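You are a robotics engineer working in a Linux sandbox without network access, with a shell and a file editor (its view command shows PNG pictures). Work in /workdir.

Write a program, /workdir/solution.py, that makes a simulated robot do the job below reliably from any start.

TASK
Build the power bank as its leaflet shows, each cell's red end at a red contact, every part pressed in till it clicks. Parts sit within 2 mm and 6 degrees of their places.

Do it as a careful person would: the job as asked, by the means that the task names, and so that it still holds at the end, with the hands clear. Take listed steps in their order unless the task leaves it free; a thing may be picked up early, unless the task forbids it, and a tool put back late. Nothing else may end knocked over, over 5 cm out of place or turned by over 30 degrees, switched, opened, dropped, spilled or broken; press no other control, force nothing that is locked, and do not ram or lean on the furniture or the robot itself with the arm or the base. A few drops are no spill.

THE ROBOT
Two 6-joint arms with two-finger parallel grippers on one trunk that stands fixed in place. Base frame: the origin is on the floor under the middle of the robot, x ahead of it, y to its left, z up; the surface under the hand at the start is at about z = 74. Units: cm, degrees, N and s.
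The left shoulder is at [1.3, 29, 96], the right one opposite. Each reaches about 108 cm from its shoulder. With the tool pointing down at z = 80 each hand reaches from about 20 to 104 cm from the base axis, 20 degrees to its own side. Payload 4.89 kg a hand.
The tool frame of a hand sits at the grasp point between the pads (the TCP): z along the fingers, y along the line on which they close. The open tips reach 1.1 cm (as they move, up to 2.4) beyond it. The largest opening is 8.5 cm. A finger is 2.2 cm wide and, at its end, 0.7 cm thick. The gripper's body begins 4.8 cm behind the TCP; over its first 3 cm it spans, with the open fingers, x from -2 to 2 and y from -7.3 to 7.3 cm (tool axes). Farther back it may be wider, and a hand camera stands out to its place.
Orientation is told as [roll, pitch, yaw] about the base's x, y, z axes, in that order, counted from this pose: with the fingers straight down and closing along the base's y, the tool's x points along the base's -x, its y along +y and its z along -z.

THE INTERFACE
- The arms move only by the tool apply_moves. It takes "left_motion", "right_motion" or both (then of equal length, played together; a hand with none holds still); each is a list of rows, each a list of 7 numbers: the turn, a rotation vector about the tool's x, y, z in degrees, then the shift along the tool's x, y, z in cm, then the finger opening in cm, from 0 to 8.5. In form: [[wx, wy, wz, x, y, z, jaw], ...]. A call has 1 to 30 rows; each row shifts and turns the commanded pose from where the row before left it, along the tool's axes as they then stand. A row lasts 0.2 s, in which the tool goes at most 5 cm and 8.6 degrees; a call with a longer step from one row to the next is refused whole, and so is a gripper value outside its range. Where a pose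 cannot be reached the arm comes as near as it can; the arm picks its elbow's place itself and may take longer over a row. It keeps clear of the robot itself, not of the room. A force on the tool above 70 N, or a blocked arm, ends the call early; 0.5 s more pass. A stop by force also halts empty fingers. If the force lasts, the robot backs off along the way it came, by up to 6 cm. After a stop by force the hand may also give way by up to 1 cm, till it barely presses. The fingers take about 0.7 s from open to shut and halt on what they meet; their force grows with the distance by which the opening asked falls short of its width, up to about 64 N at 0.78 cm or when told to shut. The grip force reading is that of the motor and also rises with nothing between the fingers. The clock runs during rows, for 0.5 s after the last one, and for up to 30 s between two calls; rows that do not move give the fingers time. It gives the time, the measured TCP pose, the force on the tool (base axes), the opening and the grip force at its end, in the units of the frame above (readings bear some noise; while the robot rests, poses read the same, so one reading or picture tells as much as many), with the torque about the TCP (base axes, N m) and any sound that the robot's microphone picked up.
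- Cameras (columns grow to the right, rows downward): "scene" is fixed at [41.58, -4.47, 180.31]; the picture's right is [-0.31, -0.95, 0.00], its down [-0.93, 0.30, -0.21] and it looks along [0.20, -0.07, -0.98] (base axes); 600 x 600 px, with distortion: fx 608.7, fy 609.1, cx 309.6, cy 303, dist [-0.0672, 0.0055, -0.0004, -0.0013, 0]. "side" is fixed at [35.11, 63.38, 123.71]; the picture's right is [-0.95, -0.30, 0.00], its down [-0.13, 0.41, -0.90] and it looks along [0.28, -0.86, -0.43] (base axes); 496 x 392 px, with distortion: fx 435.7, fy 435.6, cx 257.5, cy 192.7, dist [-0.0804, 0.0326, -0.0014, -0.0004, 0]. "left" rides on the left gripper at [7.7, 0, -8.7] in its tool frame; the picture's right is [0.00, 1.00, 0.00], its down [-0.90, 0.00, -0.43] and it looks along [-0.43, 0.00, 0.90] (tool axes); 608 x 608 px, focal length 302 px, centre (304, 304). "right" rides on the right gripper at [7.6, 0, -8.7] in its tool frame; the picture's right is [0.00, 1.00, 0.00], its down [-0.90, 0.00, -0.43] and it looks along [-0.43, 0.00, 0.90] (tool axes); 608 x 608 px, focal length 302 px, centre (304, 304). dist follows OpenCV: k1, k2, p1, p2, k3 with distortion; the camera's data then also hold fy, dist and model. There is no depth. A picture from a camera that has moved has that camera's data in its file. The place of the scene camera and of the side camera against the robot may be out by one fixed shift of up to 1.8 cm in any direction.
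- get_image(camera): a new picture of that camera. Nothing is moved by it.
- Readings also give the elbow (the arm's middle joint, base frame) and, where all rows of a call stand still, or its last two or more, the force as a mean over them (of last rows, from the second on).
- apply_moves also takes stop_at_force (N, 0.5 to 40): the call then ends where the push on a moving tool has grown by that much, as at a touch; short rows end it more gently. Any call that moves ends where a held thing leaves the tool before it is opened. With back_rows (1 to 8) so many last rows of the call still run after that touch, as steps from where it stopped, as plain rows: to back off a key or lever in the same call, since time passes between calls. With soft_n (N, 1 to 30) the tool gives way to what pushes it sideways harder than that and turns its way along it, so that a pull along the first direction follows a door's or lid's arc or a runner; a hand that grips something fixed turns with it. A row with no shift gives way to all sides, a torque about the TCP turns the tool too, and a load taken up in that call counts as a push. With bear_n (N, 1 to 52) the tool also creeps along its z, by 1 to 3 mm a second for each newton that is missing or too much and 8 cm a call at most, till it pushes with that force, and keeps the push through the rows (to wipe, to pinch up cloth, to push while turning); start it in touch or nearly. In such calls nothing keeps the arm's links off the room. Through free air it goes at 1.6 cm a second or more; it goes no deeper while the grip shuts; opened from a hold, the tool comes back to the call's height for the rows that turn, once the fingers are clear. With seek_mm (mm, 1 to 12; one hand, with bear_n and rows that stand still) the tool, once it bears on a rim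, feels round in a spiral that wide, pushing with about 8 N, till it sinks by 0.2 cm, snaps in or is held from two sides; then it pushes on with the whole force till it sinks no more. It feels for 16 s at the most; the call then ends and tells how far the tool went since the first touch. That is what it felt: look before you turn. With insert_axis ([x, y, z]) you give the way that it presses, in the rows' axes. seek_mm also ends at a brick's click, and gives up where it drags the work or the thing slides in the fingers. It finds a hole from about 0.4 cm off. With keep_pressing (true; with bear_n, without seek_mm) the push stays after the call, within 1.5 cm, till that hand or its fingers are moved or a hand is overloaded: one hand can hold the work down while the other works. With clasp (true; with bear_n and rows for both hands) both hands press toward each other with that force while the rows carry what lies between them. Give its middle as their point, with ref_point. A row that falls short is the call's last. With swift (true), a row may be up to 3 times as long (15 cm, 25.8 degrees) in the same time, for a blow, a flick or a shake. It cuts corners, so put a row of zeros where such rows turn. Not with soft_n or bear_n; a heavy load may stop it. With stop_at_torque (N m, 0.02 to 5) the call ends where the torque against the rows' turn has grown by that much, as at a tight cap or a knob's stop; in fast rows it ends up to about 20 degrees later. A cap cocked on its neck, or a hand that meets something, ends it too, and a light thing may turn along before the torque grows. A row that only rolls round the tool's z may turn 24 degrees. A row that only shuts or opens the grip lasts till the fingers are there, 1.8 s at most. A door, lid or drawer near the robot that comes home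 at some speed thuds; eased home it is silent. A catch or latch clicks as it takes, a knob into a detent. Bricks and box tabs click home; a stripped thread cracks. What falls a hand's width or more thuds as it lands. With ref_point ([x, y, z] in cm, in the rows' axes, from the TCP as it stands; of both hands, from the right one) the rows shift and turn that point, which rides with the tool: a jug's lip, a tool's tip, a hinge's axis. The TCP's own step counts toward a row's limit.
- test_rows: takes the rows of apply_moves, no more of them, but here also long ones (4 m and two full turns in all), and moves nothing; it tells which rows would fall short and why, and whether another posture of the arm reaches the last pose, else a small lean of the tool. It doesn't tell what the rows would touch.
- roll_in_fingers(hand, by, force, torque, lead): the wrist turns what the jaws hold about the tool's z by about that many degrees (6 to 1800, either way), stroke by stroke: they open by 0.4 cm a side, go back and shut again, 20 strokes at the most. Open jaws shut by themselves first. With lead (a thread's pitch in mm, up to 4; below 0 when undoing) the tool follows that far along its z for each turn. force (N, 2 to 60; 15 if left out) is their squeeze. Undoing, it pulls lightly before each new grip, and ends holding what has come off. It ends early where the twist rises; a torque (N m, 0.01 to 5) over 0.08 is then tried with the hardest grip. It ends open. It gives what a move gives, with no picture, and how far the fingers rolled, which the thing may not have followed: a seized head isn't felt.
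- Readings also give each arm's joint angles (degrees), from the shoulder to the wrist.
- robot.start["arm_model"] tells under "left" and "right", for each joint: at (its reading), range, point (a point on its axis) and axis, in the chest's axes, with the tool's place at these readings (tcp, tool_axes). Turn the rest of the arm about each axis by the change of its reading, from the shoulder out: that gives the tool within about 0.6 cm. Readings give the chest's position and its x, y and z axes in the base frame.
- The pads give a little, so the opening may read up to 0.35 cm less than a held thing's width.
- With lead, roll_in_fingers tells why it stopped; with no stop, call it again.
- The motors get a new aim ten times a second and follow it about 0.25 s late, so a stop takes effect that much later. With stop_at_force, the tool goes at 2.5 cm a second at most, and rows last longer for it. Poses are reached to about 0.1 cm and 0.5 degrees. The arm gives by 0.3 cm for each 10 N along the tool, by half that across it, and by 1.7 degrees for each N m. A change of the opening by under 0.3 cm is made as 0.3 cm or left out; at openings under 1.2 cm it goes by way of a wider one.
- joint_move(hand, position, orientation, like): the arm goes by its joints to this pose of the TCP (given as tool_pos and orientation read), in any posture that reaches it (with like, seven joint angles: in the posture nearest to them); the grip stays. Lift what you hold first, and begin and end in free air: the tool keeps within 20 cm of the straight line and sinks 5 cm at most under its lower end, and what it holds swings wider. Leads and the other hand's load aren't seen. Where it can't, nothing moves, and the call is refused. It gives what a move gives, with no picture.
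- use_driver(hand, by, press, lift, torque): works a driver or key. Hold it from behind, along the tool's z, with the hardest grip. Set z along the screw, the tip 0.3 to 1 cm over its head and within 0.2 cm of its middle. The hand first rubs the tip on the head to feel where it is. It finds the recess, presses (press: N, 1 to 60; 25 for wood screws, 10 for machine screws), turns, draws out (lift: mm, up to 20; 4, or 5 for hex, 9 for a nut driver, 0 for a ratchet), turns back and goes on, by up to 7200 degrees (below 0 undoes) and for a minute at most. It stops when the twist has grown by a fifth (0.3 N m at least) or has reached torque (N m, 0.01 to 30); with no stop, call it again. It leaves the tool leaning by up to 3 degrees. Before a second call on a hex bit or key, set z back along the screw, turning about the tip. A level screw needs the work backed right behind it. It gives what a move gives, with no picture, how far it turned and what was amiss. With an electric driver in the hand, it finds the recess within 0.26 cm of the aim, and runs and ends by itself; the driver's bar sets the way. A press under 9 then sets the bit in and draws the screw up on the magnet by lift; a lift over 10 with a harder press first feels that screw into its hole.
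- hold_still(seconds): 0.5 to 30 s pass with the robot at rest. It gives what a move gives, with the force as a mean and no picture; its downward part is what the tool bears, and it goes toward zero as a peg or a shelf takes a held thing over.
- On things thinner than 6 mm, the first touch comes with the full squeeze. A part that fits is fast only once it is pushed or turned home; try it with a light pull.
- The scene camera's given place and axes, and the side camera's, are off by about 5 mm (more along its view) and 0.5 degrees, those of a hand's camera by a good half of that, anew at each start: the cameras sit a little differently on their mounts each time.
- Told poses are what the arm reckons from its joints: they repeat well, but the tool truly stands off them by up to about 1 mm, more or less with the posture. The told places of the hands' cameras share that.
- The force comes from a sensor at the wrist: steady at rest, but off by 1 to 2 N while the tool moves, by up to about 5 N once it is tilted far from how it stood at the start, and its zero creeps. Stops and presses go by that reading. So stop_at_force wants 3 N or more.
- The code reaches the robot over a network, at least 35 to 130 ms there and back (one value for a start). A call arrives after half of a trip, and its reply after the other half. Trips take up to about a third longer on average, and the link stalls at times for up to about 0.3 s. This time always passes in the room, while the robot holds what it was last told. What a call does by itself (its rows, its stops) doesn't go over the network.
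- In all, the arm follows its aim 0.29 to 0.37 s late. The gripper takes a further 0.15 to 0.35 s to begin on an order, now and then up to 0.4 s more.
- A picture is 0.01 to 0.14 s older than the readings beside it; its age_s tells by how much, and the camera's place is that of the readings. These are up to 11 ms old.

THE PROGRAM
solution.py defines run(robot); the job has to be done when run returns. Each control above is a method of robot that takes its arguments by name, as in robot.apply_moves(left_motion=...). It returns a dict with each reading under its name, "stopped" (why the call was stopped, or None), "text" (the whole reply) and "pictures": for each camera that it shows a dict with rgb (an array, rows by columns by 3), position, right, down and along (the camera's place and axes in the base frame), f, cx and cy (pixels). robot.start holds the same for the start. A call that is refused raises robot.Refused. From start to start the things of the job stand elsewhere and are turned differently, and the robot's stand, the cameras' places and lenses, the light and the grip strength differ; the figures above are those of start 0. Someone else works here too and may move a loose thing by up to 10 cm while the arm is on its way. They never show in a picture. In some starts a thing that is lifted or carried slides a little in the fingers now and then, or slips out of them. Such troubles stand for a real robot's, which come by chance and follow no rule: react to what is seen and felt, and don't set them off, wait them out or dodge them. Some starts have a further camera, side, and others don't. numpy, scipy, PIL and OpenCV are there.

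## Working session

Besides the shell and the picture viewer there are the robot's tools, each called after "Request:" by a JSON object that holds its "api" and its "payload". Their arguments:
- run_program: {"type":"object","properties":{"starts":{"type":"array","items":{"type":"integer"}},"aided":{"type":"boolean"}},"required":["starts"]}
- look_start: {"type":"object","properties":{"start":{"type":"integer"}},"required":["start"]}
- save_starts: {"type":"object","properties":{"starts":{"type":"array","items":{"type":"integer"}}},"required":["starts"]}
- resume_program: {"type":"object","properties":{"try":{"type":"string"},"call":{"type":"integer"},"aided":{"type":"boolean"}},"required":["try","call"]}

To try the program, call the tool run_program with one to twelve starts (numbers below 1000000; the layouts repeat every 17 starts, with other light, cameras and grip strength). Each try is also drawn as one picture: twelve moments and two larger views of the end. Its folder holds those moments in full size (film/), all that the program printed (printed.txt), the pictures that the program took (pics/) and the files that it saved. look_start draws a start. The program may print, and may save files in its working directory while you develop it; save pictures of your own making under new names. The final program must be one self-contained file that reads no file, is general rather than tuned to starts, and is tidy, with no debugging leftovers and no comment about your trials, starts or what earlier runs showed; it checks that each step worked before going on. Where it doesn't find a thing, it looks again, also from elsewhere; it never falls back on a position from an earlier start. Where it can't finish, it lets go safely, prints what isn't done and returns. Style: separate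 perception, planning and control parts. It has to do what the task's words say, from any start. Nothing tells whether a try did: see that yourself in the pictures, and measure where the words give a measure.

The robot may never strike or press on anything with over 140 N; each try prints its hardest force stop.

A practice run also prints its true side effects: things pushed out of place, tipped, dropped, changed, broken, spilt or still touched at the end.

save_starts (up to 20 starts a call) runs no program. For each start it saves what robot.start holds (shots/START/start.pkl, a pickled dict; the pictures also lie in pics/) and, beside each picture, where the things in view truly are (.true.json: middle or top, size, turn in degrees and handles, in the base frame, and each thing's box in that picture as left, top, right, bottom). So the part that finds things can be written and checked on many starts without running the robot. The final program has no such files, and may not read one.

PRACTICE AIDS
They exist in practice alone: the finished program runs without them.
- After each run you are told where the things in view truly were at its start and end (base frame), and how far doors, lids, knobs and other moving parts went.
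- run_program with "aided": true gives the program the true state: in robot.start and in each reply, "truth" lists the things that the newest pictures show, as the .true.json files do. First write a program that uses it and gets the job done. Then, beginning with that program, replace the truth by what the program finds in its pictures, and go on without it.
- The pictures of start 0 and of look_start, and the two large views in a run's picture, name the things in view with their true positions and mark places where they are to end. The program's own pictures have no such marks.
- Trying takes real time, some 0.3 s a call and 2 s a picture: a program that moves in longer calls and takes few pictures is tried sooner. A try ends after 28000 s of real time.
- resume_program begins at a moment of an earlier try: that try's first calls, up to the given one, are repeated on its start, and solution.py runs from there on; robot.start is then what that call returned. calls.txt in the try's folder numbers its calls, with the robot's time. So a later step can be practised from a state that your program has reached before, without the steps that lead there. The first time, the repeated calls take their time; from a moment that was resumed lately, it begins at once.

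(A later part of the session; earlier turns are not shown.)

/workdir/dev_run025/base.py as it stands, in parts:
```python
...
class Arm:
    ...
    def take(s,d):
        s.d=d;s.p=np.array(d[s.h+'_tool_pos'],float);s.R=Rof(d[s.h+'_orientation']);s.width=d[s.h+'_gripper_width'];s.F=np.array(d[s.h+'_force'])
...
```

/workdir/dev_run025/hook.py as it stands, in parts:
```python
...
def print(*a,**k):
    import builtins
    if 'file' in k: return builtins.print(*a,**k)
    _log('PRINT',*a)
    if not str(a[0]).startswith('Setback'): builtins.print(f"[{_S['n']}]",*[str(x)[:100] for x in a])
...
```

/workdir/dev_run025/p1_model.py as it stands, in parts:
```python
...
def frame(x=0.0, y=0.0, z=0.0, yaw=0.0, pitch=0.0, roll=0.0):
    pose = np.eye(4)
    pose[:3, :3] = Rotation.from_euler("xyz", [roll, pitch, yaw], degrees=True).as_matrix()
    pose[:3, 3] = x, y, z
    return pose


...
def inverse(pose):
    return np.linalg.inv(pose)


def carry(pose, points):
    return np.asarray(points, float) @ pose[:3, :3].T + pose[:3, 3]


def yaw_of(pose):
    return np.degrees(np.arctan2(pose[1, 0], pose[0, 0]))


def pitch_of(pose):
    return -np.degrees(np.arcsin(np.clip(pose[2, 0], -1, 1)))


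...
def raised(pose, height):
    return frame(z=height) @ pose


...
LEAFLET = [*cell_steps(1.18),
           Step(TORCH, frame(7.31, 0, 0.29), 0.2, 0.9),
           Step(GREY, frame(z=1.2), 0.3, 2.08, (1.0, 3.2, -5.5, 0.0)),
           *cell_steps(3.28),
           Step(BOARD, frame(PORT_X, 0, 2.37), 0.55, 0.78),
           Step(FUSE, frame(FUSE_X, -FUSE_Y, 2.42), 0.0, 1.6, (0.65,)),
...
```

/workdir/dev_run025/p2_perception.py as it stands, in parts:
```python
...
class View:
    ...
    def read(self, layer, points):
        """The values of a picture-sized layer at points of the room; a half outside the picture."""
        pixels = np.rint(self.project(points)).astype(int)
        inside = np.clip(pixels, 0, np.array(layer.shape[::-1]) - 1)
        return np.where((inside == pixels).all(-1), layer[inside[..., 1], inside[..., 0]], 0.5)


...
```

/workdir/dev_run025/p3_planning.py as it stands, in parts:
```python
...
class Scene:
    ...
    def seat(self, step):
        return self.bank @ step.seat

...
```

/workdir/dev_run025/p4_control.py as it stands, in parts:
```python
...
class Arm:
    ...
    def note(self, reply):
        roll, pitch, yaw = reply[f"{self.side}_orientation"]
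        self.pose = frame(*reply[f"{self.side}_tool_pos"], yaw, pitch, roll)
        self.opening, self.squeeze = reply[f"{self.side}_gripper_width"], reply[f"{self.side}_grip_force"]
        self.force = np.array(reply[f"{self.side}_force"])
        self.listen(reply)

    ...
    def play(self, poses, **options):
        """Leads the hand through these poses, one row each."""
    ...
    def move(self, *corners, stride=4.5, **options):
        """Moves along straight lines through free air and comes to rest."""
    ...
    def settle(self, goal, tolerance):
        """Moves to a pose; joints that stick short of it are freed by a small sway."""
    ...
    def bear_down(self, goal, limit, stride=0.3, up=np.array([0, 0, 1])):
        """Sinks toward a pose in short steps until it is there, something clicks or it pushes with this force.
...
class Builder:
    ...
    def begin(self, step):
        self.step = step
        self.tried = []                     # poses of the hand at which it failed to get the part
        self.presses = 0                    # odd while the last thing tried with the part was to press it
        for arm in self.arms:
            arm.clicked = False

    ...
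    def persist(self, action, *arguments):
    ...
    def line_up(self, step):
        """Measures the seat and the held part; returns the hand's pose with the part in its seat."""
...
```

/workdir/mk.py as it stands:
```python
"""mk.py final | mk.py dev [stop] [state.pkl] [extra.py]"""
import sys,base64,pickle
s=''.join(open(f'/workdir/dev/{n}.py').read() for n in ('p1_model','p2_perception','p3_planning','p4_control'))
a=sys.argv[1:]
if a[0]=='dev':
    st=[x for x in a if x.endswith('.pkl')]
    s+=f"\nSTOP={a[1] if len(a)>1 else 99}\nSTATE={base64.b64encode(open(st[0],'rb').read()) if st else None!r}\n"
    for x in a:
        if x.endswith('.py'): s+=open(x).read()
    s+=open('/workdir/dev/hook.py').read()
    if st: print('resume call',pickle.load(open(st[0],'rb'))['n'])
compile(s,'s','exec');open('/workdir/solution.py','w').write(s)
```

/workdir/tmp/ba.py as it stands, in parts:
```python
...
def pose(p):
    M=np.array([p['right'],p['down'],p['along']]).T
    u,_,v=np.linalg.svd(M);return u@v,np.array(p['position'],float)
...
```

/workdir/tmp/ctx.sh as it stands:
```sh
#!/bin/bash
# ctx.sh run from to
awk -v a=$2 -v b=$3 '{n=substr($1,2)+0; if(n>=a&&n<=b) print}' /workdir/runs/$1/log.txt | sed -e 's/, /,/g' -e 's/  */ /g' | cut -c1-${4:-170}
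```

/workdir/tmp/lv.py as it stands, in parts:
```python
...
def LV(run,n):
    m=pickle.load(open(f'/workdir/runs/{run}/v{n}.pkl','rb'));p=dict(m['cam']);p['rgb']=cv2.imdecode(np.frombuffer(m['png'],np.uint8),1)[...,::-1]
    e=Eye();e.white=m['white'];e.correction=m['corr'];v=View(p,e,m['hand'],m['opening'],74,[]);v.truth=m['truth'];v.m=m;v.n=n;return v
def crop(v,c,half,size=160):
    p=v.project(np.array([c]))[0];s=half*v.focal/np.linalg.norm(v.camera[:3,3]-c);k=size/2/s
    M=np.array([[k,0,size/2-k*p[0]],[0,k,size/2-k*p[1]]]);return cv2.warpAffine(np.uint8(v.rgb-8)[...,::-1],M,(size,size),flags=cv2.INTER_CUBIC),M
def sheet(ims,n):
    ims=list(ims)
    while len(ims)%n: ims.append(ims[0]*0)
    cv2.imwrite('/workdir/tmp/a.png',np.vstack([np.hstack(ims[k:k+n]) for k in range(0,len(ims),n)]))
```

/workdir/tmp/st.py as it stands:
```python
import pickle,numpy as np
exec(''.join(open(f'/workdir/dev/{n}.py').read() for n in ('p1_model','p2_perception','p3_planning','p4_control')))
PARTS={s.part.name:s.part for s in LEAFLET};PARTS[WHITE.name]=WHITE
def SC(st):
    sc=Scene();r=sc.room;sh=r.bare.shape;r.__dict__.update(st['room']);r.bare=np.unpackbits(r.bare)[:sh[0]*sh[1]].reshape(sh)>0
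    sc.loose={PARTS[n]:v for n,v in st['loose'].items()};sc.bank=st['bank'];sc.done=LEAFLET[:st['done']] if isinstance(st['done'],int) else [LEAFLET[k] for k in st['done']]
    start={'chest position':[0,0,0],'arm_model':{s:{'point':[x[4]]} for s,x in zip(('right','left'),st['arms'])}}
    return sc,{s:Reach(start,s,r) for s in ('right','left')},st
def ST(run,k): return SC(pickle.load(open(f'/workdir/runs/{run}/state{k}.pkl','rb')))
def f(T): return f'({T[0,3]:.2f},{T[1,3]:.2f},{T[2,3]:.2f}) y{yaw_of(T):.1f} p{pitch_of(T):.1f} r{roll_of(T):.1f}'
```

```bash
cd /workdir; tmp/ctx.sh 026_start21 246 410 125 | grep -v "^\[[0-9]*\] [rl] [2-9] " | sed -e 's/ w 5.*//' | head -150
```

```text
[246] fit grey middle shell [246] (64.31,-17.96,76.90) y-89.9 p-0.2 r0.3 [0.78] err [-0.1 0.05 -0.01] 0.1 tilt 0 inhand (0.02
[246] fit white bottom shell [244,246] (56.82,-17.97,73.97) y-89.7 p-0.0 r-0.1 [0.91 0.9 ] err [-0.08 0.03 0.02] 0.3 tilt 0 
[246] fit white bottom shell [244,246] (56.82,-17.97,73.97) y-89.7 p-0.0 r-0.1 [0.91 0.9 ] err [-0.08 0.03 0.02] 0.3 tilt 0 
[250] r 1 [56.82,-17.91,78.38] [0.1,-0.3,-89.4] tip 2.35 F [0.2,0.1,-0.3]
[251] r 1 [56.83,-17.92,78.24] [0.1,-0.3,-89.4] tip 2.21 F [0.0,0.2,-0.5]
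[252] r 1 [56.84,-17.93,78.17] [0.1,-0.2,-89.5] tip 2.14 F [0.6,0.1,0.9]
[253] r 1 [56.84,-17.93,78.15] [-0.1,-0.2,-89.5] tip 2.12 F [0.0,0.1,2.8]
[254] r 1 [56.85,-17.92,78.14] [-0.1,-0.2,-89.5] tip 2.11 F [0.0,0.0,5.4]
[254] PRINT EXP -0.05 0 h 0.13 [-0.02 -0.01 0.13] -0.1 0.1 [0. 0. 5.4]
[258] r 1 [56.86,-17.92,78.42] [0.0,-0.2,-89.5] tip 2.39 F [0.1,0.2,-0.5]
[259] r 1 [56.84,-17.92,78.3] [0.0,-0.2,-89.5] tip 2.27 F [0.3,0.0,-0.3]
[260] r 1 [56.82,-17.92,78.18] [0.0,-0.2,-89.5] tip 2.15 F [0.4,0.1,-0.5]
[261] r 1 [56.83,-17.92,78.14] [-0.1,-0.2,-89.5] tip 2.11 F [0.1,-0.1,2.6]
[262] r 1 [56.84,-17.91,78.13] [-0.1,-0.2,-89.5] tip 2.10 F [-0.2,-0.4,5.3]
[262] PRINT EXP 0.0 0 h 0.12 [-0.03 -0.02 0.12] -0.1 0.1 [-0.2 -0.4 5.3]
[266] r 1 [56.89,-17.98,78.4] [-0.7,0.1,-89.5] tip 2.37 F [-0.4,-0.3,0.0]
[267] r 1 [56.85,-18.0,78.28] [-0.6,0.1,-89.5] tip 2.25 F [0.1,-0.3,-0.4]
[268] r 1 [56.85,-17.99,78.23] [-0.4,0.1,-89.8] tip 2.20 F [-0.1,-0.4,0.9]
[269] r 1 [56.89,-17.97,78.2] [-0.3,0.2,-89.8] tip 2.17 F [-0.5,-0.9,5.2]
[269] PRINT EXP 0.05 0 h 0.19 [0.01 0.02 0.19] 0.3 -0.1 [-0.5 -0.9 5.2]
[274] r 1 [56.87,-18.07,78.39] [-0.1,-0.2,-89.7] tip 2.36 F [-0.2,0.3,-0.2]
[275] r 1 [56.86,-18.08,78.27] [-0.1,-0.2,-89.7] tip 2.24 F [-0.1,0.4,-0.6]
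[276] r 1 [56.88,-18.06,78.17] [-0.1,-0.3,-89.7] tip 2.14 F [0.2,0.6,-0.3]
[277] r 1 [56.88,-18.06,78.15] [-0.1,-0.4,-89.7] tip 2.12 F [-0.1,0.2,2.7]
[278] r 1 [56.89,-18.06,78.14] [-0.1,-0.4,-89.7] tip 2.11 F [-0.5,0.3,5.3]
[278] PRINT EXP 0.1 0 h 0.13 [0.13 0.03 0.13] -0.3 0.1 [-0.5 0.3 5.3]
[283] r 1 [56.86,-18.18,78.35] [-0.1,-0.2,-89.7] tip 2.32 F [0.2,-0.3,-0.5]
[284] r 1 [56.86,-18.18,78.2] [-0.1,-0.2,-89.7] tip 2.17 F [0.0,0.3,-0.5]
[285] r 1 [56.85,-18.2,78.11] [-0.1,-0.3,-89.8] tip 2.08 F [-0.1,0.1,1.0]
[286] r 1 [56.86,-18.2,78.11] [-0.1,-0.3,-89.7] tip 2.08 F [-0.2,-0.1,2.7]
[287] r 1 [56.87,-18.19,78.1] [-0.1,-0.3,-89.7] tip 2.07 F [-0.7,-0.1,5.4]
[287] PRINT EXP 0.2 0 h 0.09 [0.25 0.01 0.09] -0.2 0.1 [-0.7 -0.1 5.4]
[290] fit grey middle shell [290] (49.34,-18.05,76.92) y-89.7 p0.0 r0.2 [0.8] err [-0.06 0.05 0.01] 0.3 tilt 0 inhand (0.03,-
[292] fit grey middle shell [292] (64.34,-17.91,76.90) y-89.7 p0.0 r-0.0 [0.79] err [-0.05 -0.01 -0.01] 0.3 tilt 0 inhand (0.
[292] fit white bottom shell [290,292] (56.86,-18.24,73.97) y-89.6 p-0.1 r-0.0 [0.9 0.9] err [-0.04 -0.04 0.02] 0.4 tilt 0 
[292] fit white bottom shell [290,292] (56.86,-18.24,73.97) y-89.6 p-0.1 r-0.0 [0.9 0.9] err [-0.04 -0.04 0.02] 0.4 tilt 0 
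[296] r 1 [56.89,-18.08,78.42] [-0.1,-0.2,-89.3] tip 2.39 F [0.1,0.2,-0.1]
[297] r 1 [56.87,-18.07,78.29] [-0.1,-0.2,-89.2] tip 2.26 F [-0.1,0.4,0.0]
[298] r 1 [56.87,-18.07,78.25] [-0.1,0.1,-89.2] tip 2.22 F [0.1,-0.4,2.0]
[299] r 1 [56.88,-18.08,78.19] [-0.1,0.1,-89.3] tip 2.16 F [-0.5,-0.6,4.8]
[299] PRINT EXP -0.1 0 h 0.17 [-0.13 0. 0.17] 0.3 -0.0 [-0.5 -0.6 4.8]
[311] r 1 [56.93,-18.06,78.43] [-0.1,-0.2,-89.8] tip 2.40 F [-0.3,0.5,-0.4]
[312] r 1 [56.93,-18.08,78.32] [-0.1,-0.2,-89.8] tip 2.29 F [-0.2,0.0,-0.5]
[313] r 1 [56.92,-18.08,78.24] [-0.1,-0.1,-89.8] tip 2.21 F [0.1,-0.2,0.6]
[314] r 1 [56.93,-18.08,78.21] [-0.1,0.0,-89.7] tip 2.18 F [-0.4,-0.6,4.5]
[314] PRINT EXP -0.15 0 h 0.19 [-0.13 0.05 0.19] 0.2 -0.0 [-0.4 -0.6 4.5]
[322] r 1 [56.87,-17.98,78.36] [-0.1,-0.2,-89.8] tip 2.33 F [0.3,0.0,-0.2]
[323] r 1 [56.88,-17.99,78.27] [-0.1,-0.3,-89.8] tip 2.24 F [0.1,-0.3,-0.1]
[324] r 1 [56.87,-18.01,78.17] [-0.1,-0.3,-89.8] tip 2.14 F [0.1,0.3,1.2]
[325] r 1 [56.88,-18.01,78.14] [-0.1,-0.5,-89.8] tip 2.11 F [0.4,0.0,2.3]
[326] r 1 [56.88,-18.01,78.14] [-0.1,-0.5,-89.8] tip 2.11 F [0.0,0.3,5.3]
[326] PRINT EXP -0.2 0 h 0.12 [-0.17 0. 0.12] -0.3 -0.0 [0. 0.3 5.3]
[332] r 1 [56.84,-17.91,78.4] [-0.1,-0.2,-89.3] tip 2.37 F [0.2,-0.1,-0.1]
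[333] r 1 [56.85,-17.92,78.28] [-0.1,-0.2,-89.3] tip 2.25 F [0.1,0.1,0.7]
[334] r 1 [56.85,-17.92,78.25] [-0.1,0.0,-89.3] tip 2.22 F [-0.1,-0.3,2.4]
[335] r 1 [56.85,-17.91,78.22] [-0.1,0.0,-89.3] tip 2.19 F [-0.3,-0.7,4.9]
[335] PRINT EXP -0.3 0 h 0.2 [-0.3 -0.03 0.2 ] 0.2 -0.0 [-0.3 -0.7 4.9]
[338] fit grey middle shell [338] (49.33,-18.27,76.93) y-89.5 p0.3 r0.5 [0.81] err [-0.08 0.02 -0.08] 0.5 tilt 0 inhand (0.03
[340] fit grey middle shell [340] (64.36,-18.17,76.93) y-89.6 p0.4 r0.3 [0.78] err [-0.04 0.02 -0.08] 0.4 tilt 0 inhand (0.04
[340] fit white bottom shell [338,340] (56.83,-17.94,73.97) y-89.7 p-0.1 r-0.1 [0.9 0.88] err [-0.07 -0.04 0.02] 0.3 tilt 0 
[340] fit white bottom shell [338,340] (56.83,-17.94,73.97) y-89.7 p-0.1 r-0.1 [0.9 0.88] err [-0.07 -0.04 0.02] 0.3 tilt 0 
[344] r 1 [56.88,-17.8,78.39] [-0.2,-0.3,-89.6] tip 2.36 F [0.2,-0.1,-0.2]
[345] r 1 [56.88,-17.81,78.27] [-0.2,-0.3,-89.6] tip 2.24 F [0.2,0.2,-0.4]
[346] r 1 [56.88,-17.81,78.22] [-0.2,0.0,-89.6] tip 2.19 F [0.3,-0.4,1.6]
[347] r 1 [56.91,-17.8,78.22] [-0.1,0.0,-89.5] tip 2.19 F [-0.6,-1.0,5.0]
[347] PRINT EXP -0.08 0.05 h 0.22 [-0.1 0.05 0.22] 0.6 0.1 [-0.6 -1. 5. ]
[358] r 1 [56.82,-17.8,78.36] [-0.4,-0.7,-89.9] tip 2.33 F [0.1,0.2,0.3]
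[359] r 1 [56.82,-17.8,78.31] [-0.3,-0.5,-89.9] tip 2.28 F [0.2,0.1,1.0]
[360] r 1 [56.82,-17.8,78.29] [-0.4,-0.4,-90.0] tip 2.26 F [0.0,-0.2,2.5]
[361] r 1 [56.82,-17.77,78.13] [-0.2,-0.7,-90.0] tip 2.10 F [-0.7,0.4,2.9]
[362] r 1 [56.82,-17.77,78.13] [-0.2,-0.7,-90.0] tip 2.10 F [-0.6,-0.1,5.3]
[362] PRINT EXP -0.08 -0.05 h 0.13 [-0.1 -0.04 0.13] -0.1 0.0 [-0.6 -0.1 5.3]
[373] r 1 [56.97,-17.81,78.39] [-0.1,-0.6,-89.8] tip 2.36 F [0.0,0.2,-0.3]
[374] r 1 [56.97,-17.78,78.28] [-0.1,-0.6,-89.8] tip 2.25 F [0.1,0.3,-0.4]
[375] r 1 [56.96,-17.8,78.17] [-0.1,-0.6,-89.8] tip 2.14 F [-0.1,0.3,0.2]
[376] r 1 [56.97,-17.8,78.15] [-0.1,-0.5,-89.8] tip 2.12 F [0.1,0.3,2.5]
[377] r 1 [56.97,-17.8,78.14] [-0.1,-0.5,-89.8] tip 2.11 F [-0.6,-0.2,5.7]
[377] PRINT EXP -0.08 0.1 h 0.14 [-0.08 0.11 0.14] 0.1 0.1 [-0.6 -0.2 5.7]
[382] r 1 [56.73,-17.83,78.35] [-0.1,-0.6,-89.8] tip 2.32 F [0.1,-0.2,-0.4]
[383] r 1 [56.73,-17.83,78.3] [-0.1,-0.5,-89.8] tip 2.27 F [0.2,0.1,1.6]
[384] r 1 [56.73,-17.83,78.3] [-0.1,-0.5,-89.8] tip 2.27 F [-0.9,-0.5,5.3]
[384] PRINT EXP -0.08 -0.1 h 0.3 [-0.05 -0.13 0.3 ] 0.1 0.1 [-0.9 -0.5 5.3]
[387] fit grey middle shell [387] (49.36,-18.00,76.93) y-89.8 p-0.2 r0.1 [0.81] err [-0.04 0.01 0.02] 0.2 tilt 0 inhand (0.03
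[389] fit grey middle shell [389] (64.35,-17.91,76.86) y-89.8 p-0.2 r0.0 [0.79] err [-0.05 -0. -0.05] 0.2 tilt 0 inhand (0.05
[389] fit white bottom shell [387,389] (56.93,-17.86,73.98) y-90.0 p-0.1 r-0.1 [0.91 0.88] err [-0.07 0.04 0.03] -0.0 tilt 0 
[389] fit white bottom shell [387,389] (56.93,-17.86,73.98) y-90.0 p-0.1 r-0.1 [0.91 0.88] err [-0.07 0.04 0.03] -0.0 tilt 0 
[394] r 1 [56.95,-17.63,78.56] [-0.3,-0.4,-89.8] tip 2.53 F [0.2,-0.2,-0.6]
[395] r 1 [56.97,-17.62,78.32] [-0.3,-0.4,-89.8] tip 2.29 F [0.2,0.1,-0.7]
[398] fit grey middle shell [398] (56.95,-17.70,75.30) y-89.9 p-0.1 r-0.0 [0.84] err [-0.05 0.01 -0.01] 0.1 tilt 0 
[402] r 1 [56.93,-18.86,79.72] [0.1,0.2,-89.8] tip 3.39 F [0.0,0.2,1.9] w 0.0 52.8 
[403] r 1 [56.94,-18.85,79.68] [0.1,0.2,-89.8] tip 3.35 F [-1.6,-0.4,9.6] w 0.0 52.9 
[404] r 1 [56.96,-18.83,79.64] [0.2,0.2,-89.9] tip 3.31 F [-2.8,-0.4,14.8] w 0.0 53.1 
[405] r 1 [56.97,-18.83,79.62] [0.4,0.2,-89.8] tip 3.29 F [-2.6,-0.1,21.5] w 0.0 52.6 
[406] r 1 [56.95,-18.87,79.52] [0.4,0.2,-89.8] tip 3.19 F [-4.0,-1.0,27.2] w 0.0 52.7 snap 
[409] fit grey middle shell [409] (57.00,-17.71,75.15) y-89.9 p-0.0 r0.0 [0.85] err [-0.1 -0.01 -0.06] 0.1 tilt 0 
[409] fit grey middle shell [409] (57.00,-17.71,75.15) y-89.9 p-0.0 r0.0 [0.85] err [-0.1 -0.01 -0.06] 0.1 tilt 0 
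[409] fit grey middle shell [409] (57.00,-17.71,75.15) y-89.9 p-0.0 r0.0 [0.85] err [-0.1 -0.01 -0.06] 0.1 tilt 0 
[410] r 13 [74.01,-38.0,110.02] [0.1,0.1,-0.2] tip 35.00 F [0.2,0.0,0.0] w 8.53 0.1 
[410] PRINT Not fitted: cell,cell,cell,cell,control board,fuse,fuse,display,top cover,window pane,power button
```

```bash
cd /workdir/tmp; cat lv.py show.py | head -60; grep -n "fit white" ../runs/025_start21/log.txt | head -8 | cut -c1-150
```

```text
from st import *
import sys,glob,time,json,os,re
np.set_printoptions(precision=2,suppress=True,linewidth=170)
def LV(run,n):
    m=pickle.load(open(f'/workdir/runs/{run}/v{n}.pkl','rb'));p=dict(m['cam']);p['rgb']=cv2.imdecode(np.frombuffer(m['png'],np.uint8),1)[...,::-1]
    e=Eye();e.white=m['white'];e.correction=m['corr'];v=View(p,e,m['hand'],m['opening'],74,[]);v.truth=m['truth'];v.m=m;v.n=n;return v
def crop(v,c,half,size=160):
    p=v.project(np.array([c]))[0];s=half*v.focal/np.linalg.norm(v.camera[:3,3]-c);k=size/2/s
    M=np.array([[k,0,size/2-k*p[0]],[0,k,size/2-k*p[1]]]);return cv2.warpAffine(np.uint8(v.rgb-8)[...,::-1],M,(size,size),flags=cv2.INTER_CUBIC),M
def sheet(ims,n):
    ims=list(ims)
    while len(ims)%n: ims.append(ims[0]*0)
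    cv2.imwrite('/workdir/tmp/a.png',np.vstack([np.hstack(ims[k:k+n]) for k in range(0,len(ims),n)]))
"""show.py run:call[:cx,cy,half] ... -> a.png"""
from lv import *
ims=[]
for a in sys.argv[1:]:
    r,n,*c=a.split(':');im=np.uint8(LV(r,int(n)).rgb-8)[...,::-1]
    if c: x,y,h=map(int,c[0].split(','));im=im[max(0,y-h):y+h,max(0,x-h):x+h]
    im=cv2.resize(im,(400,400),interpolation=cv2.INTER_CUBIC);cv2.putText(im,a,(4,14),0,0.45,(0,255,255),1);ims.append(im)
sheet(ims,min(4,len(ims)))
12:[14]    fit white bottom shell [12, 14] (58.71,-13.13,73.93) y-12.8 p0.2 r-0.1 [0.87 0.89] err [ 0.22  0.08 -0.02] 0.2 tilt 0 
37:[44]    fit white bottom shell [30, 32, 34, 36, 38, 40, 42, 44] (56.94,-17.80,73.93) y-90.2 p0.0 r-0.1 [0.91 0.87 0.88 0.88 0.88 0.88 0.87 0.88] er
50:[61]    fit white bottom shell [49, 51, 53, 55, 57, 59, 61] (56.93,-17.83,73.93) y-90.3 p-0.0 r-0.1 [0.81 0.86 0.83 0.81 0.84 0.82 0.82] err [-0.06
63:[70]    fit white bottom shell [70] (56.93,-17.83,73.94) y-90.3 p0.0 r0.1 [0.81] err [-0.07 -0.03 -0.01] -0.3 tilt 0 
64:[70]    fit white bottom shell [70] (56.93,-17.83,73.94) y-90.3 p0.0 r0.1 [0.81] err [-0.07 -0.03 -0.01] -0.3 tilt 0 
73:[79]    fit white bottom shell [77, 79] (56.94,-17.82,73.94) y-90.3 p-0.0 r-0.1 [0.79 0.81] err [-0.06 -0.02 -0.01] -0.3 tilt 0 
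83:[89]    fit white bottom shell [89] (56.94,-17.82,73.92) y-90.3 p-0.0 r-0.0 [0.81] err [-0.06 -0.02 -0.03] -0.3 tilt 0 
84:[89]    fit white bottom shell [89] (56.94,-17.82,73.92) y-90.3 p-0.0 r-0.0 [0.81] err [-0.06 -0.02 -0.03] -0.3 tilt 0 
```

```bash
cd /workdir/tmp; cat > e.py <<'E'
from lv import *
ims=[]
B=frame(56.94,-17.80,73.95,-90.2)
for n in (30,32,34,36,38,40,42,44):
    v=LV('025_start21',n);ims.append(crop(v,carry(B,(-8.3,0,1.0)),3.6,300)[0])
for n in (622,624,889,891):
    v=LV('025_start21',n);ims.append(crop(v,carry(frame(56.87,-17.95,73.95,-90.2),(-8.3,0,3.4)),3.6,300)[0])
sheet(ims,4)
E
python3 e.py
```

```text
(no output)
```

View /workdir/tmp/a.png

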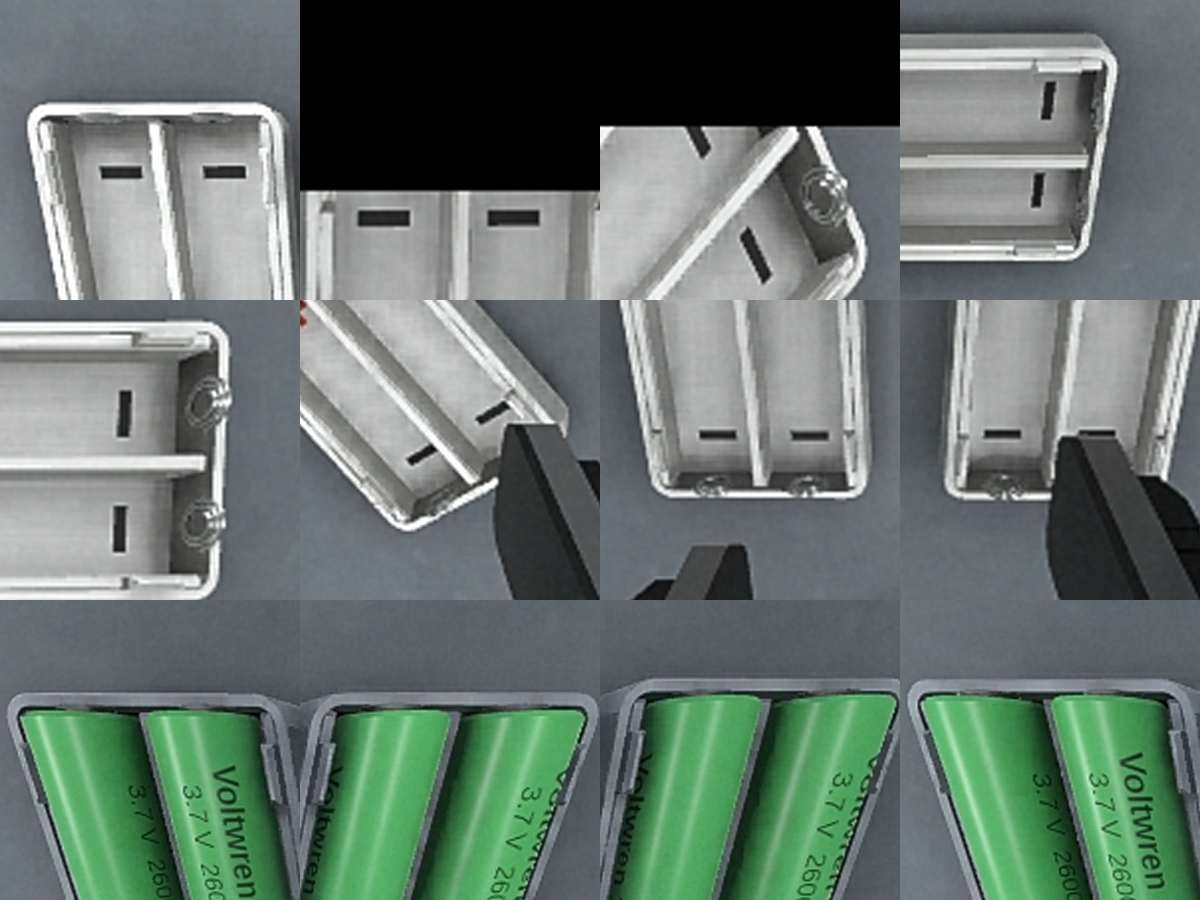

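```bash
cd /workdir; python3 - <<'E'
import re
p='dev/p4_control.py';s=open(p).read()
s=s.replace('''        self.force = np.array(reply[f"{self.side}_force"])
''','''        self.force, self.torque = np.array(reply[f"{self.side}_force"]), 100 * np.array(reply[f"{self.side}_torque"])
''')
open(p,'w').write(s)
E
cat > dev/x3.py <<'E'

def EXP(b):
    step=next(s for s in LEAFLET if s not in b.scene.done);b.begin(step);sc=b.scene
    b.persist(b.take,step.part,sc.seat(step));arm=b.arm
    for dv,dyaw in ((0,0),(0.1,0),(-0.1,0),(0,0.7),(0,-0.7),(0.07,0.5),(-0.07,-0.5),(0.07,-0.5),(-0.07,0.5),(0.18,0),(0,0)):
        goal=b.line_up(step)
        g=sc.seat(step)@frame(0,dv,0,dyaw)@inverse(arm.grip)
        arm.settle(raised(g,0.55),0.03)
        f0,t0=arm.force,arm.torque
        h=arm.bear_down(raised(g,-0.1),5,0.15)
        part=arm.pose@arm.grip;off=inverse(sc.seat(step))@part
        F,T=arm.force-f0,arm.torque-t0
        r=np.array([-(T[1]-F[0]*(part[2,3]-arm.pose[2,3]))/F[2],(T[0]+F[1]*(part[2,3]-arm.pose[2,3]))/F[2],0])+arm.pose[:3,3]
        print('EXP',dv,dyaw,np.round(off[:3,3],2),round(yaw_of(off),1),round(pitch_of(off),1),np.round(F,1),np.round(T),np.round(carry(inverse(part),r)[:2],1))
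        arm.move(raised(g,1.2),stride=0.5)
E
python3 mk.py dev 99 runs/025_start21/state5.pkl dev/x3.py
```

```text
resume call 234
```

Request:
{"api": "resume_program", "payload": {"try": "025_start21", "call": 234, "aided": true}}

```text
start 21: the program ran to its end; ended at 345 s after 17 calls; force stops 0; side effects: none; picture: runs/027_start21/film.png
truly, at the start (base frame, cm): white bottom shell middle [58.5, -13.2, 74.7], turned -13.0 degrees; grey middle shell middle [43.0, -18.7, 75.2], turned 100.0 degrees; torch module middle [73.4, -9.4, 75.7], turned -98.0 degrees; green control board middle [76.2, -14.8, 75.8], turned -84.0 degrees; charge display middle [79.0, -9.4, 75.7], turned -80.0 degrees; red blade fuse middle [79.0, -19.8, 75.4], turned -90.0 degrees; red blade fuse middle [73.4, -19.8, 75.4], turned -90.0 degrees; teal top cover middle [69.2, -49.8, 74.6], turned -16.0 degrees; smoked window pane middle [79.0, -26.4, 75.4], turned -97.0 degrees; orange power button middle [66.6, -27.1, 74.6], turned -59.0 degrees; green lithium cell middle [53.6, 11.2, 74.9], turned 96.0 degrees; green lithium cell middle [66.7, 11.7, 75.4], turned 90.0 degrees; green lithium cell middle [63.7, 18.7, 74.9], turned 20.0 degrees; green lithium cell middle [80.0, 11.3, 75.2], turned -164.0 degrees; green lithium cell middle [49.7, -3.0, 74.9], turned 141.0 degrees; green lithium cell middle [66.7, 0.6, 75.4], turned 93.0 degrees
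truly, at the end (base frame, cm): white bottom shell middle [56.9, -18.0, 74.7], turned -90.0 degrees; grey middle shell middle [43.1, -18.7, 75.2], turned 97.0 degrees; torch module middle [56.9, -25.3, 74.7], turned -90.0 degrees; green control board middle [76.2, -14.8, 75.8], turned -84.0 degrees; charge display middle [79.0, -9.4, 75.7], turned -80.0 degrees; red blade fuse middle [79.0, -19.8, 75.4], turned -90.0 degrees; red blade fuse middle [73.4, -19.8, 75.4], turned -90.0 degrees; teal top cover middle [69.2, -49.8, 74.6], turned -16.0 degrees; smoked window pane middle [79.0, -26.4, 75.4], turned -97.0 degrees; orange power button middle [66.6, -27.1, 74.6], turned -59.0 degrees; green lithium cell middle [53.6, 11.2, 74.9], turned 96.0 degrees; green lithium cell middle [66.7, 11.7, 75.4], turned 90.0 degrees; green lithium cell middle [63.7, 18.7, 74.9], turned 20.0 degrees; green lithium cell middle [80.0, 11.3, 75.2], turned -164.0 degrees; green lithium cell middle [58.0, -19.4, 75.2], turned -90.0 degrees; green lithium cell middle [55.8, -19.4, 75.2], turned -90.0 degrees
[243] Giving up: the right arm stopped: stopped in row 4 (right hand): the held thing left the tool; the c
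[251] Not fitted: grey middle shell, cell, cell, cell, cell, control board, fuse, fuse, display, top cover
```

```bash
cd /workdir; cat > dev/x3.py <<'E'

def EXP(b):
    step=next(s for s in LEAFLET if s not in b.scene.done);b.begin(step);sc=b.scene
    def trial(dv,dyaw):
        b.take(step.part,sc.seat(step));arm=b.arm
        goal=b.line_up(step)
        g=sc.seat(step)@frame(0,dv,0,dyaw)@inverse(arm.grip)
        arm.settle(raised(g,0.55),0.03)
        f0,t0=arm.force,arm.torque
        h=arm.bear_down(raised(g,-0.1),5,0.15)
        part=arm.pose@arm.grip;off=inverse(sc.seat(step))@part
        F,T=arm.force-f0,arm.torque-t0
        r=np.array([-(T[1]-F[0]*(part[2,3]-arm.pose[2,3]))/F[2],(T[0]+F[1]*(part[2,3]-arm.pose[2,3]))/F[2],0])+arm.pose[:3,3]
        print('EXP',dv,dyaw,np.round(off[:3,3],2),round(yaw_of(off),1),round(pitch_of(off),1),np.round(F,1),np.round(T),np.round(carry(inverse(part),r)[:2],1))
        arm.move(raised(g,1.2),stride=0.5)
    for dv,dyaw in ((0,0),(0.1,0),(-0.1,0),(0,0.7),(0,-0.7),(0.07,0.5),(-0.07,-0.5),(0.07,-0.5),(-0.07,0.5),(0.18,0),(0,0)):
        b.persist(trial,dv,dyaw)
E
python3 mk.py dev 99 runs/025_start21/state5.pkl dev/x3.py
```

```text
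resume call 234
```

Request:
{"api": "resume_program", "payload": {"try": "025_start21", "call": 234, "aided": true}}

```text
start 21: the program ran to its end; ended at 523 s after 168 calls; force stops 0; side effects: none; picture: runs/028_start21/film.png
truly, at the start (base frame, cm): white bottom shell middle [58.5, -13.2, 74.7], turned -13.0 degrees; grey middle shell middle [43.0, -18.7, 75.2], turned 100.0 degrees; torch module middle [73.4, -9.4, 75.7], turned -98.0 degrees; green control board middle [76.2, -14.8, 75.8], turned -84.0 degrees; charge display middle [79.0, -9.4, 75.7], turned -80.0 degrees; red blade fuse middle [79.0, -19.8, 75.4], turned -90.0 degrees; red blade fuse middle [73.4, -19.8, 75.4], turned -90.0 degrees; teal top cover middle [69.2, -49.8, 74.6], turned -16.0 degrees; smoked window pane middle [79.0, -26.4, 75.4], turned -97.0 degrees; orange power button middle [66.6, -27.1, 74.6], turned -59.0 degrees; green lithium cell middle [53.6, 11.2, 74.9], turned 96.0 degrees; green lithium cell middle [66.7, 11.7, 75.4], turned 90.0 degrees; green lithium cell middle [63.7, 18.7, 74.9], turned 20.0 degrees; green lithium cell middle [80.0, 11.3, 75.2], turned -164.0 degrees; green lithium cell middle [49.7, -3.0, 74.9], turned 141.0 degrees; green lithium cell middle [66.7, 0.6, 75.4], turned 93.0 degrees
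truly, at the end (base frame, cm): white bottom shell middle [56.5, -17.9, 74.7], turned -91.0 degrees; grey middle shell middle [46.0, -4.0, 75.2], turned -90.0 degrees; torch module middle [56.4, -25.2, 74.7], turned -91.0 degrees; green control board middle [76.2, -14.8, 75.8], turned -84.0 degrees; charge display middle [79.0, -9.4, 75.7], turned -80.0 degrees; red blade fuse middle [79.0, -19.8, 75.4], turned -90.0 degrees; red blade fuse middle [73.4, -19.8, 75.4], turned -90.0 degrees; teal top cover middle [69.2, -49.8, 74.6], turned -16.0 degrees; smoked window pane middle [79.0, -26.4, 75.4], turned -97.0 degrees; orange power button middle [66.6, -27.1, 74.6], turned -59.0 degrees; green lithium cell middle [53.6, 11.2, 74.9], turned 96.0 degrees; green lithium cell middle [66.7, 11.7, 75.4], turned 90.0 degrees; green lithium cell middle [63.7, 18.7, 74.9], turned 20.0 degrees; green lithium cell middle [80.0, 11.3, 75.2], turned -164.0 degrees; green lithium cell middle [57.6, -19.4, 75.2], turned -91.0 degrees; green lithium cell middle [55.4, -19.3, 75.2], turned -91.0 degrees
[253] EXP 0 0 [-0.01  0.02  0.11] -0.2 -0.1 [-1.  -0.3  7.6] [-3.  9.  1.] [ 0.2 -0.8]
[265] EXP 0.1 0 [0.   0.13 0.14] 0.3 -0.1 [-1.1 -0.3  7.9] [ 2. -1.  2.] [-0.4  0.6]
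[279] EXP -0.1 0 [-0.05 -0.13  0.27] -0.1 0.2 [-0.8 -0.6  8.3] [-5. 16.  0.] [ 0.3 -1.6]
[295] EXP 0 0.7 [-0.02  0.    0.11] 0.5 -0.2 [-0.5  0.   5.2] [  6.  -5. -15.] [-1.2  1.3]
[308] EXP 0 -0.7 [-0.02 -0.01  0.14] -0.4 -0.0 [-0.6 -0.3  8.9] [-5. 15. 11.] [ 0.4 -1.4]
[324] EXP 0.07 0.5 [-0.03  0.06  0.11] 0.1 0.0 [-0.3 -0.1  5.4] [-7. 14.  0.] [ 1.2 -2.4]
[334] EXP -0.07 -0.5 [-0.01 -0.09  0.26] -0.6 -0.0 [-1.  -0.4  5.9] [-3.  4. -1.] [ 0.3 -0.2]
[352] EXP 0.07 -0.5 [0.03 0.08 0.29] -0.9 -0.1 [-0.4 -0.3  5.4] [-3.  8.  1.] [ 0.4 -1.2]
[364] EXP -0.07 0.5 [ 0.01 -0.07  0.3 ] 0.4 0.1 [-1.4  0.   5.3] [ 1.  6. -5.] [-0.2 -0.3]
[377] EXP 0.18 0 [-0.03  0.18  0.5 ] 0.1 -0.2 [-1.4  0.5  5.7] [-15.   1. -11.] [2.9 0.6]
[391] EXP 0 0 [-0.01  0.03  0.14] -0.0 -0.0 [-1.5 -0.5  8.1] [ 0. -8.  4.] [-0.3  1.6]
[402] Not fitted: grey middle shell, cell, cell, cell, cell, control board, fuse, fuse, display, top cover
```

```bash
cd /workdir; python3 - <<'E'
p='dev/p4_control.py';s=open(p).read()
s=s.replace('''        self.force, self.torque = np.array(reply[f"{self.side}_force"]), 100 * np.array(reply[f"{self.side}_torque"])
''','''        self.force = np.array(reply[f"{self.side}_force"])
''')
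open(p,'w').write(s)
E
cat > dev/x3.py <<'E'

def EXP(b):
    step=next(s for s in LEAFLET if s not in b.scene.done);b.begin(step);sc=b.scene
    def trial(du,dv,dyaw):
        b.take(step.part,sc.seat(step));arm=b.arm
        goal=b.line_up(step)
        g=sc.seat(step)@frame(du,dv,0,dyaw)@inverse(arm.grip)
        arm.settle(raised(g,0.55),0.03)
        f0=arm.force;out=[]
        def note():
            off=inverse(sc.seat(step))@arm.pose@arm.grip
            out.append(f'{off[0,3]:.2f},{off[1,3]:.2f} z{off[2,3]:.2f} F{(arm.force-f0)[2]:.1f}')
        arm.bear_down(raised(g,-0.1),2,0.1);note()
        a=arm.aim
        arm.play([a@frame(0,y) for y in (0.17,0.17,-0.17,-0.17,0,0)]);note()
        arm.play([a@frame(yaw=y) for y in (1,1,-1,-1,0,0)]);note()
        arm.bear_down(raised(g,-0.1),3,0.1);note()
        print('X',du,dv,dyaw,'|'.join(out))
        arm.move(raised(g,1.2),stride=0.5)
    for o in ((0,-0.1,0),(0,-0.07,-0.5),(0,0.07,-0.5),(0,-0.07,0.5),(0,0.15,0),(-0.12,0,0),(-0.12,0.05,0),(0.08,0.03,0),(0,0,0),(0,-0.12,0),(0.1,-0.08,0)):
        b.persist(trial,*o)
E
python3 mk.py dev 99 runs/025_start21/state5.pkl dev/x3.py
```

```text
resume call 234
```

Request:
{"api": "resume_program", "payload": {"try": "025_start21", "call": 234, "aided": true}}

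```text
start 21: the program ran to its end; ended at 635 s after 248 calls; force stops 0; side effects: none; picture: runs/029_start21/film.png
truly, at the start (base frame, cm): white bottom shell middle [58.5, -13.2, 74.7], turned -13.0 degrees; grey middle shell middle [43.0, -18.7, 75.2], turned 100.0 degrees; torch module middle [73.4, -9.4, 75.7], turned -98.0 degrees; green control board middle [76.2, -14.8, 75.8], turned -84.0 degrees; charge display middle [79.0, -9.4, 75.7], turned -80.0 degrees; red blade fuse middle [79.0, -19.8, 75.4], turned -90.0 degrees; red blade fuse middle [73.4, -19.8, 75.4], turned -90.0 degrees; teal top cover middle [69.2, -49.8, 74.6], turned -16.0 degrees; smoked window pane middle [79.0, -26.4, 75.4], turned -97.0 degrees; orange power button middle [66.6, -27.1, 74.6], turned -59.0 degrees; green lithium cell middle [53.6, 11.2, 74.9], turned 96.0 degrees; green lithium cell middle [66.7, 11.7, 75.4], turned 90.0 degrees; green lithium cell middle [63.7, 18.7, 74.9], turned 20.0 degrees; green lithium cell middle [80.0, 11.3, 75.2], turned -164.0 degrees; green lithium cell middle [49.7, -3.0, 74.9], turned 141.0 degrees; green lithium cell middle [66.7, 0.6, 75.4], turned 93.0 degrees
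truly, at the end (base frame, cm): white bottom shell middle [56.1, -17.8, 74.7], turned -92.0 degrees; grey middle shell middle [46.2, -4.0, 75.2], turned -90.0 degrees; torch module middle [55.9, -25.1, 74.7], turned -92.0 degrees; green control board middle [76.2, -14.8, 75.8], turned -84.0 degrees; charge display middle [79.0, -9.4, 75.7], turned -80.0 degrees; red blade fuse middle [79.0, -19.8, 75.4], turned -90.0 degrees; red blade fuse middle [73.4, -19.8, 75.4], turned -90.0 degrees; teal top cover middle [69.2, -49.8, 74.6], turned -16.0 degrees; smoked window pane middle [79.0, -26.4, 75.4], turned -97.0 degrees; orange power button middle [66.6, -27.1, 74.6], turned -59.0 degrees; green lithium cell middle [53.6, 11.2, 74.9], turned 96.0 degrees; green lithium cell middle [66.7, 11.7, 75.4], turned 90.0 degrees; green lithium cell middle [63.7, 18.7, 74.9], turned 20.0 degrees; green lithium cell middle [80.0, 11.3, 75.2], turned -164.0 degrees; green lithium cell middle [57.2, -19.3, 75.2], turned -92.0 degrees; green lithium cell middle [55.0, -19.2, 75.2], turned -92.0 degrees
[257] X 0 -0.1 0 -0.01,-0.11 z0.25 F3.0|-0.01,-0.13 z0.18 F-0.1|-0.02,-0.12 z0.18 F0.0|-0.00,-0.11 z0.14 F5.5
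[277] X 0 -0.07 -0.5 -0.03,-0.04 z0.13 F5.2|-0.03,-0.06 z0.13 F5.5|-0.04,-0.02 z0.13 F5.4|-0.03,-0.02 z0.12 F10.1
[295] X 0 0.07 -0.5 0.03,0.07 z0.28 F2.4|-0.02,0.02 z0.25 F0.2|-0.03,0.04 z0.24 F0.2|-0.03,0.05 z0.10 F4.8
[313] X 0 -0.07 0.5 0.00,-0.01 z0.20 F2.5|-0.01,-0.15 z0.18 F-0.2|-0.04,-0.05 z0.19 F0.8|-0.02,-0.05 z0.09 F5.5
[331] X 0 0.15 0 -0.01,0.18 z0.28 F2.5|-0.01,0.12 z0.25 F1.2|-0.02,0.09 z0.23 F0.1|-0.01,0.11 z0.14 F5.7
[356] X -0.12 0 0 -0.16,-0.01 z0.10 F3.1|-0.14,-0.04 z0.10 F5.6|-0.16,0.01 z0.10 F3.2|-0.16,0.03 z0.09 F7.8
[373] X -0.12 0.05 0 -0.12,0.05 z0.12 F5.4|-0.14,0.01 z0.12 F5.6|-0.14,0.05 z0.12 F3.8|-0.14,0.06 z0.11 F8.3
[389] X 0.08 0.03 0 0.05,0.03 z0.22 F2.1|0.05,-0.00 z0.19 F0.0|0.04,-0.01 z0.17 F-0.2|0.06,-0.01 z0.15 F3.0
[407] X 0 0 0 -0.01,-0.01 z0.11 F3.5|0.00,-0.05 z0.10 F3.6|-0.03,-0.02 z0.10 F3.6|-0.04,-0.01 z0.10 F8.5
[453] X 0 -0.12 0 -0.01,-0.16 z0.26 F2.2|0.01,-0.21 z0.26 F3.9|-0.01,-0.15 z0.24 F3.6|-0.01,-0.15 z0.23 F8.6
[471] X 0.1 -0.08 0 0.10,-0.05 z0.11 F3.0|0.12,-0.09 z0.11 F2.8|0.10,-0.07 z0.11 F3.0|0.09,-0.06 z0.10 F8.0
[482] Not fitted: grey middle shell, cell, cell, cell, cell, control board, fuse, fuse, display, top cover
```

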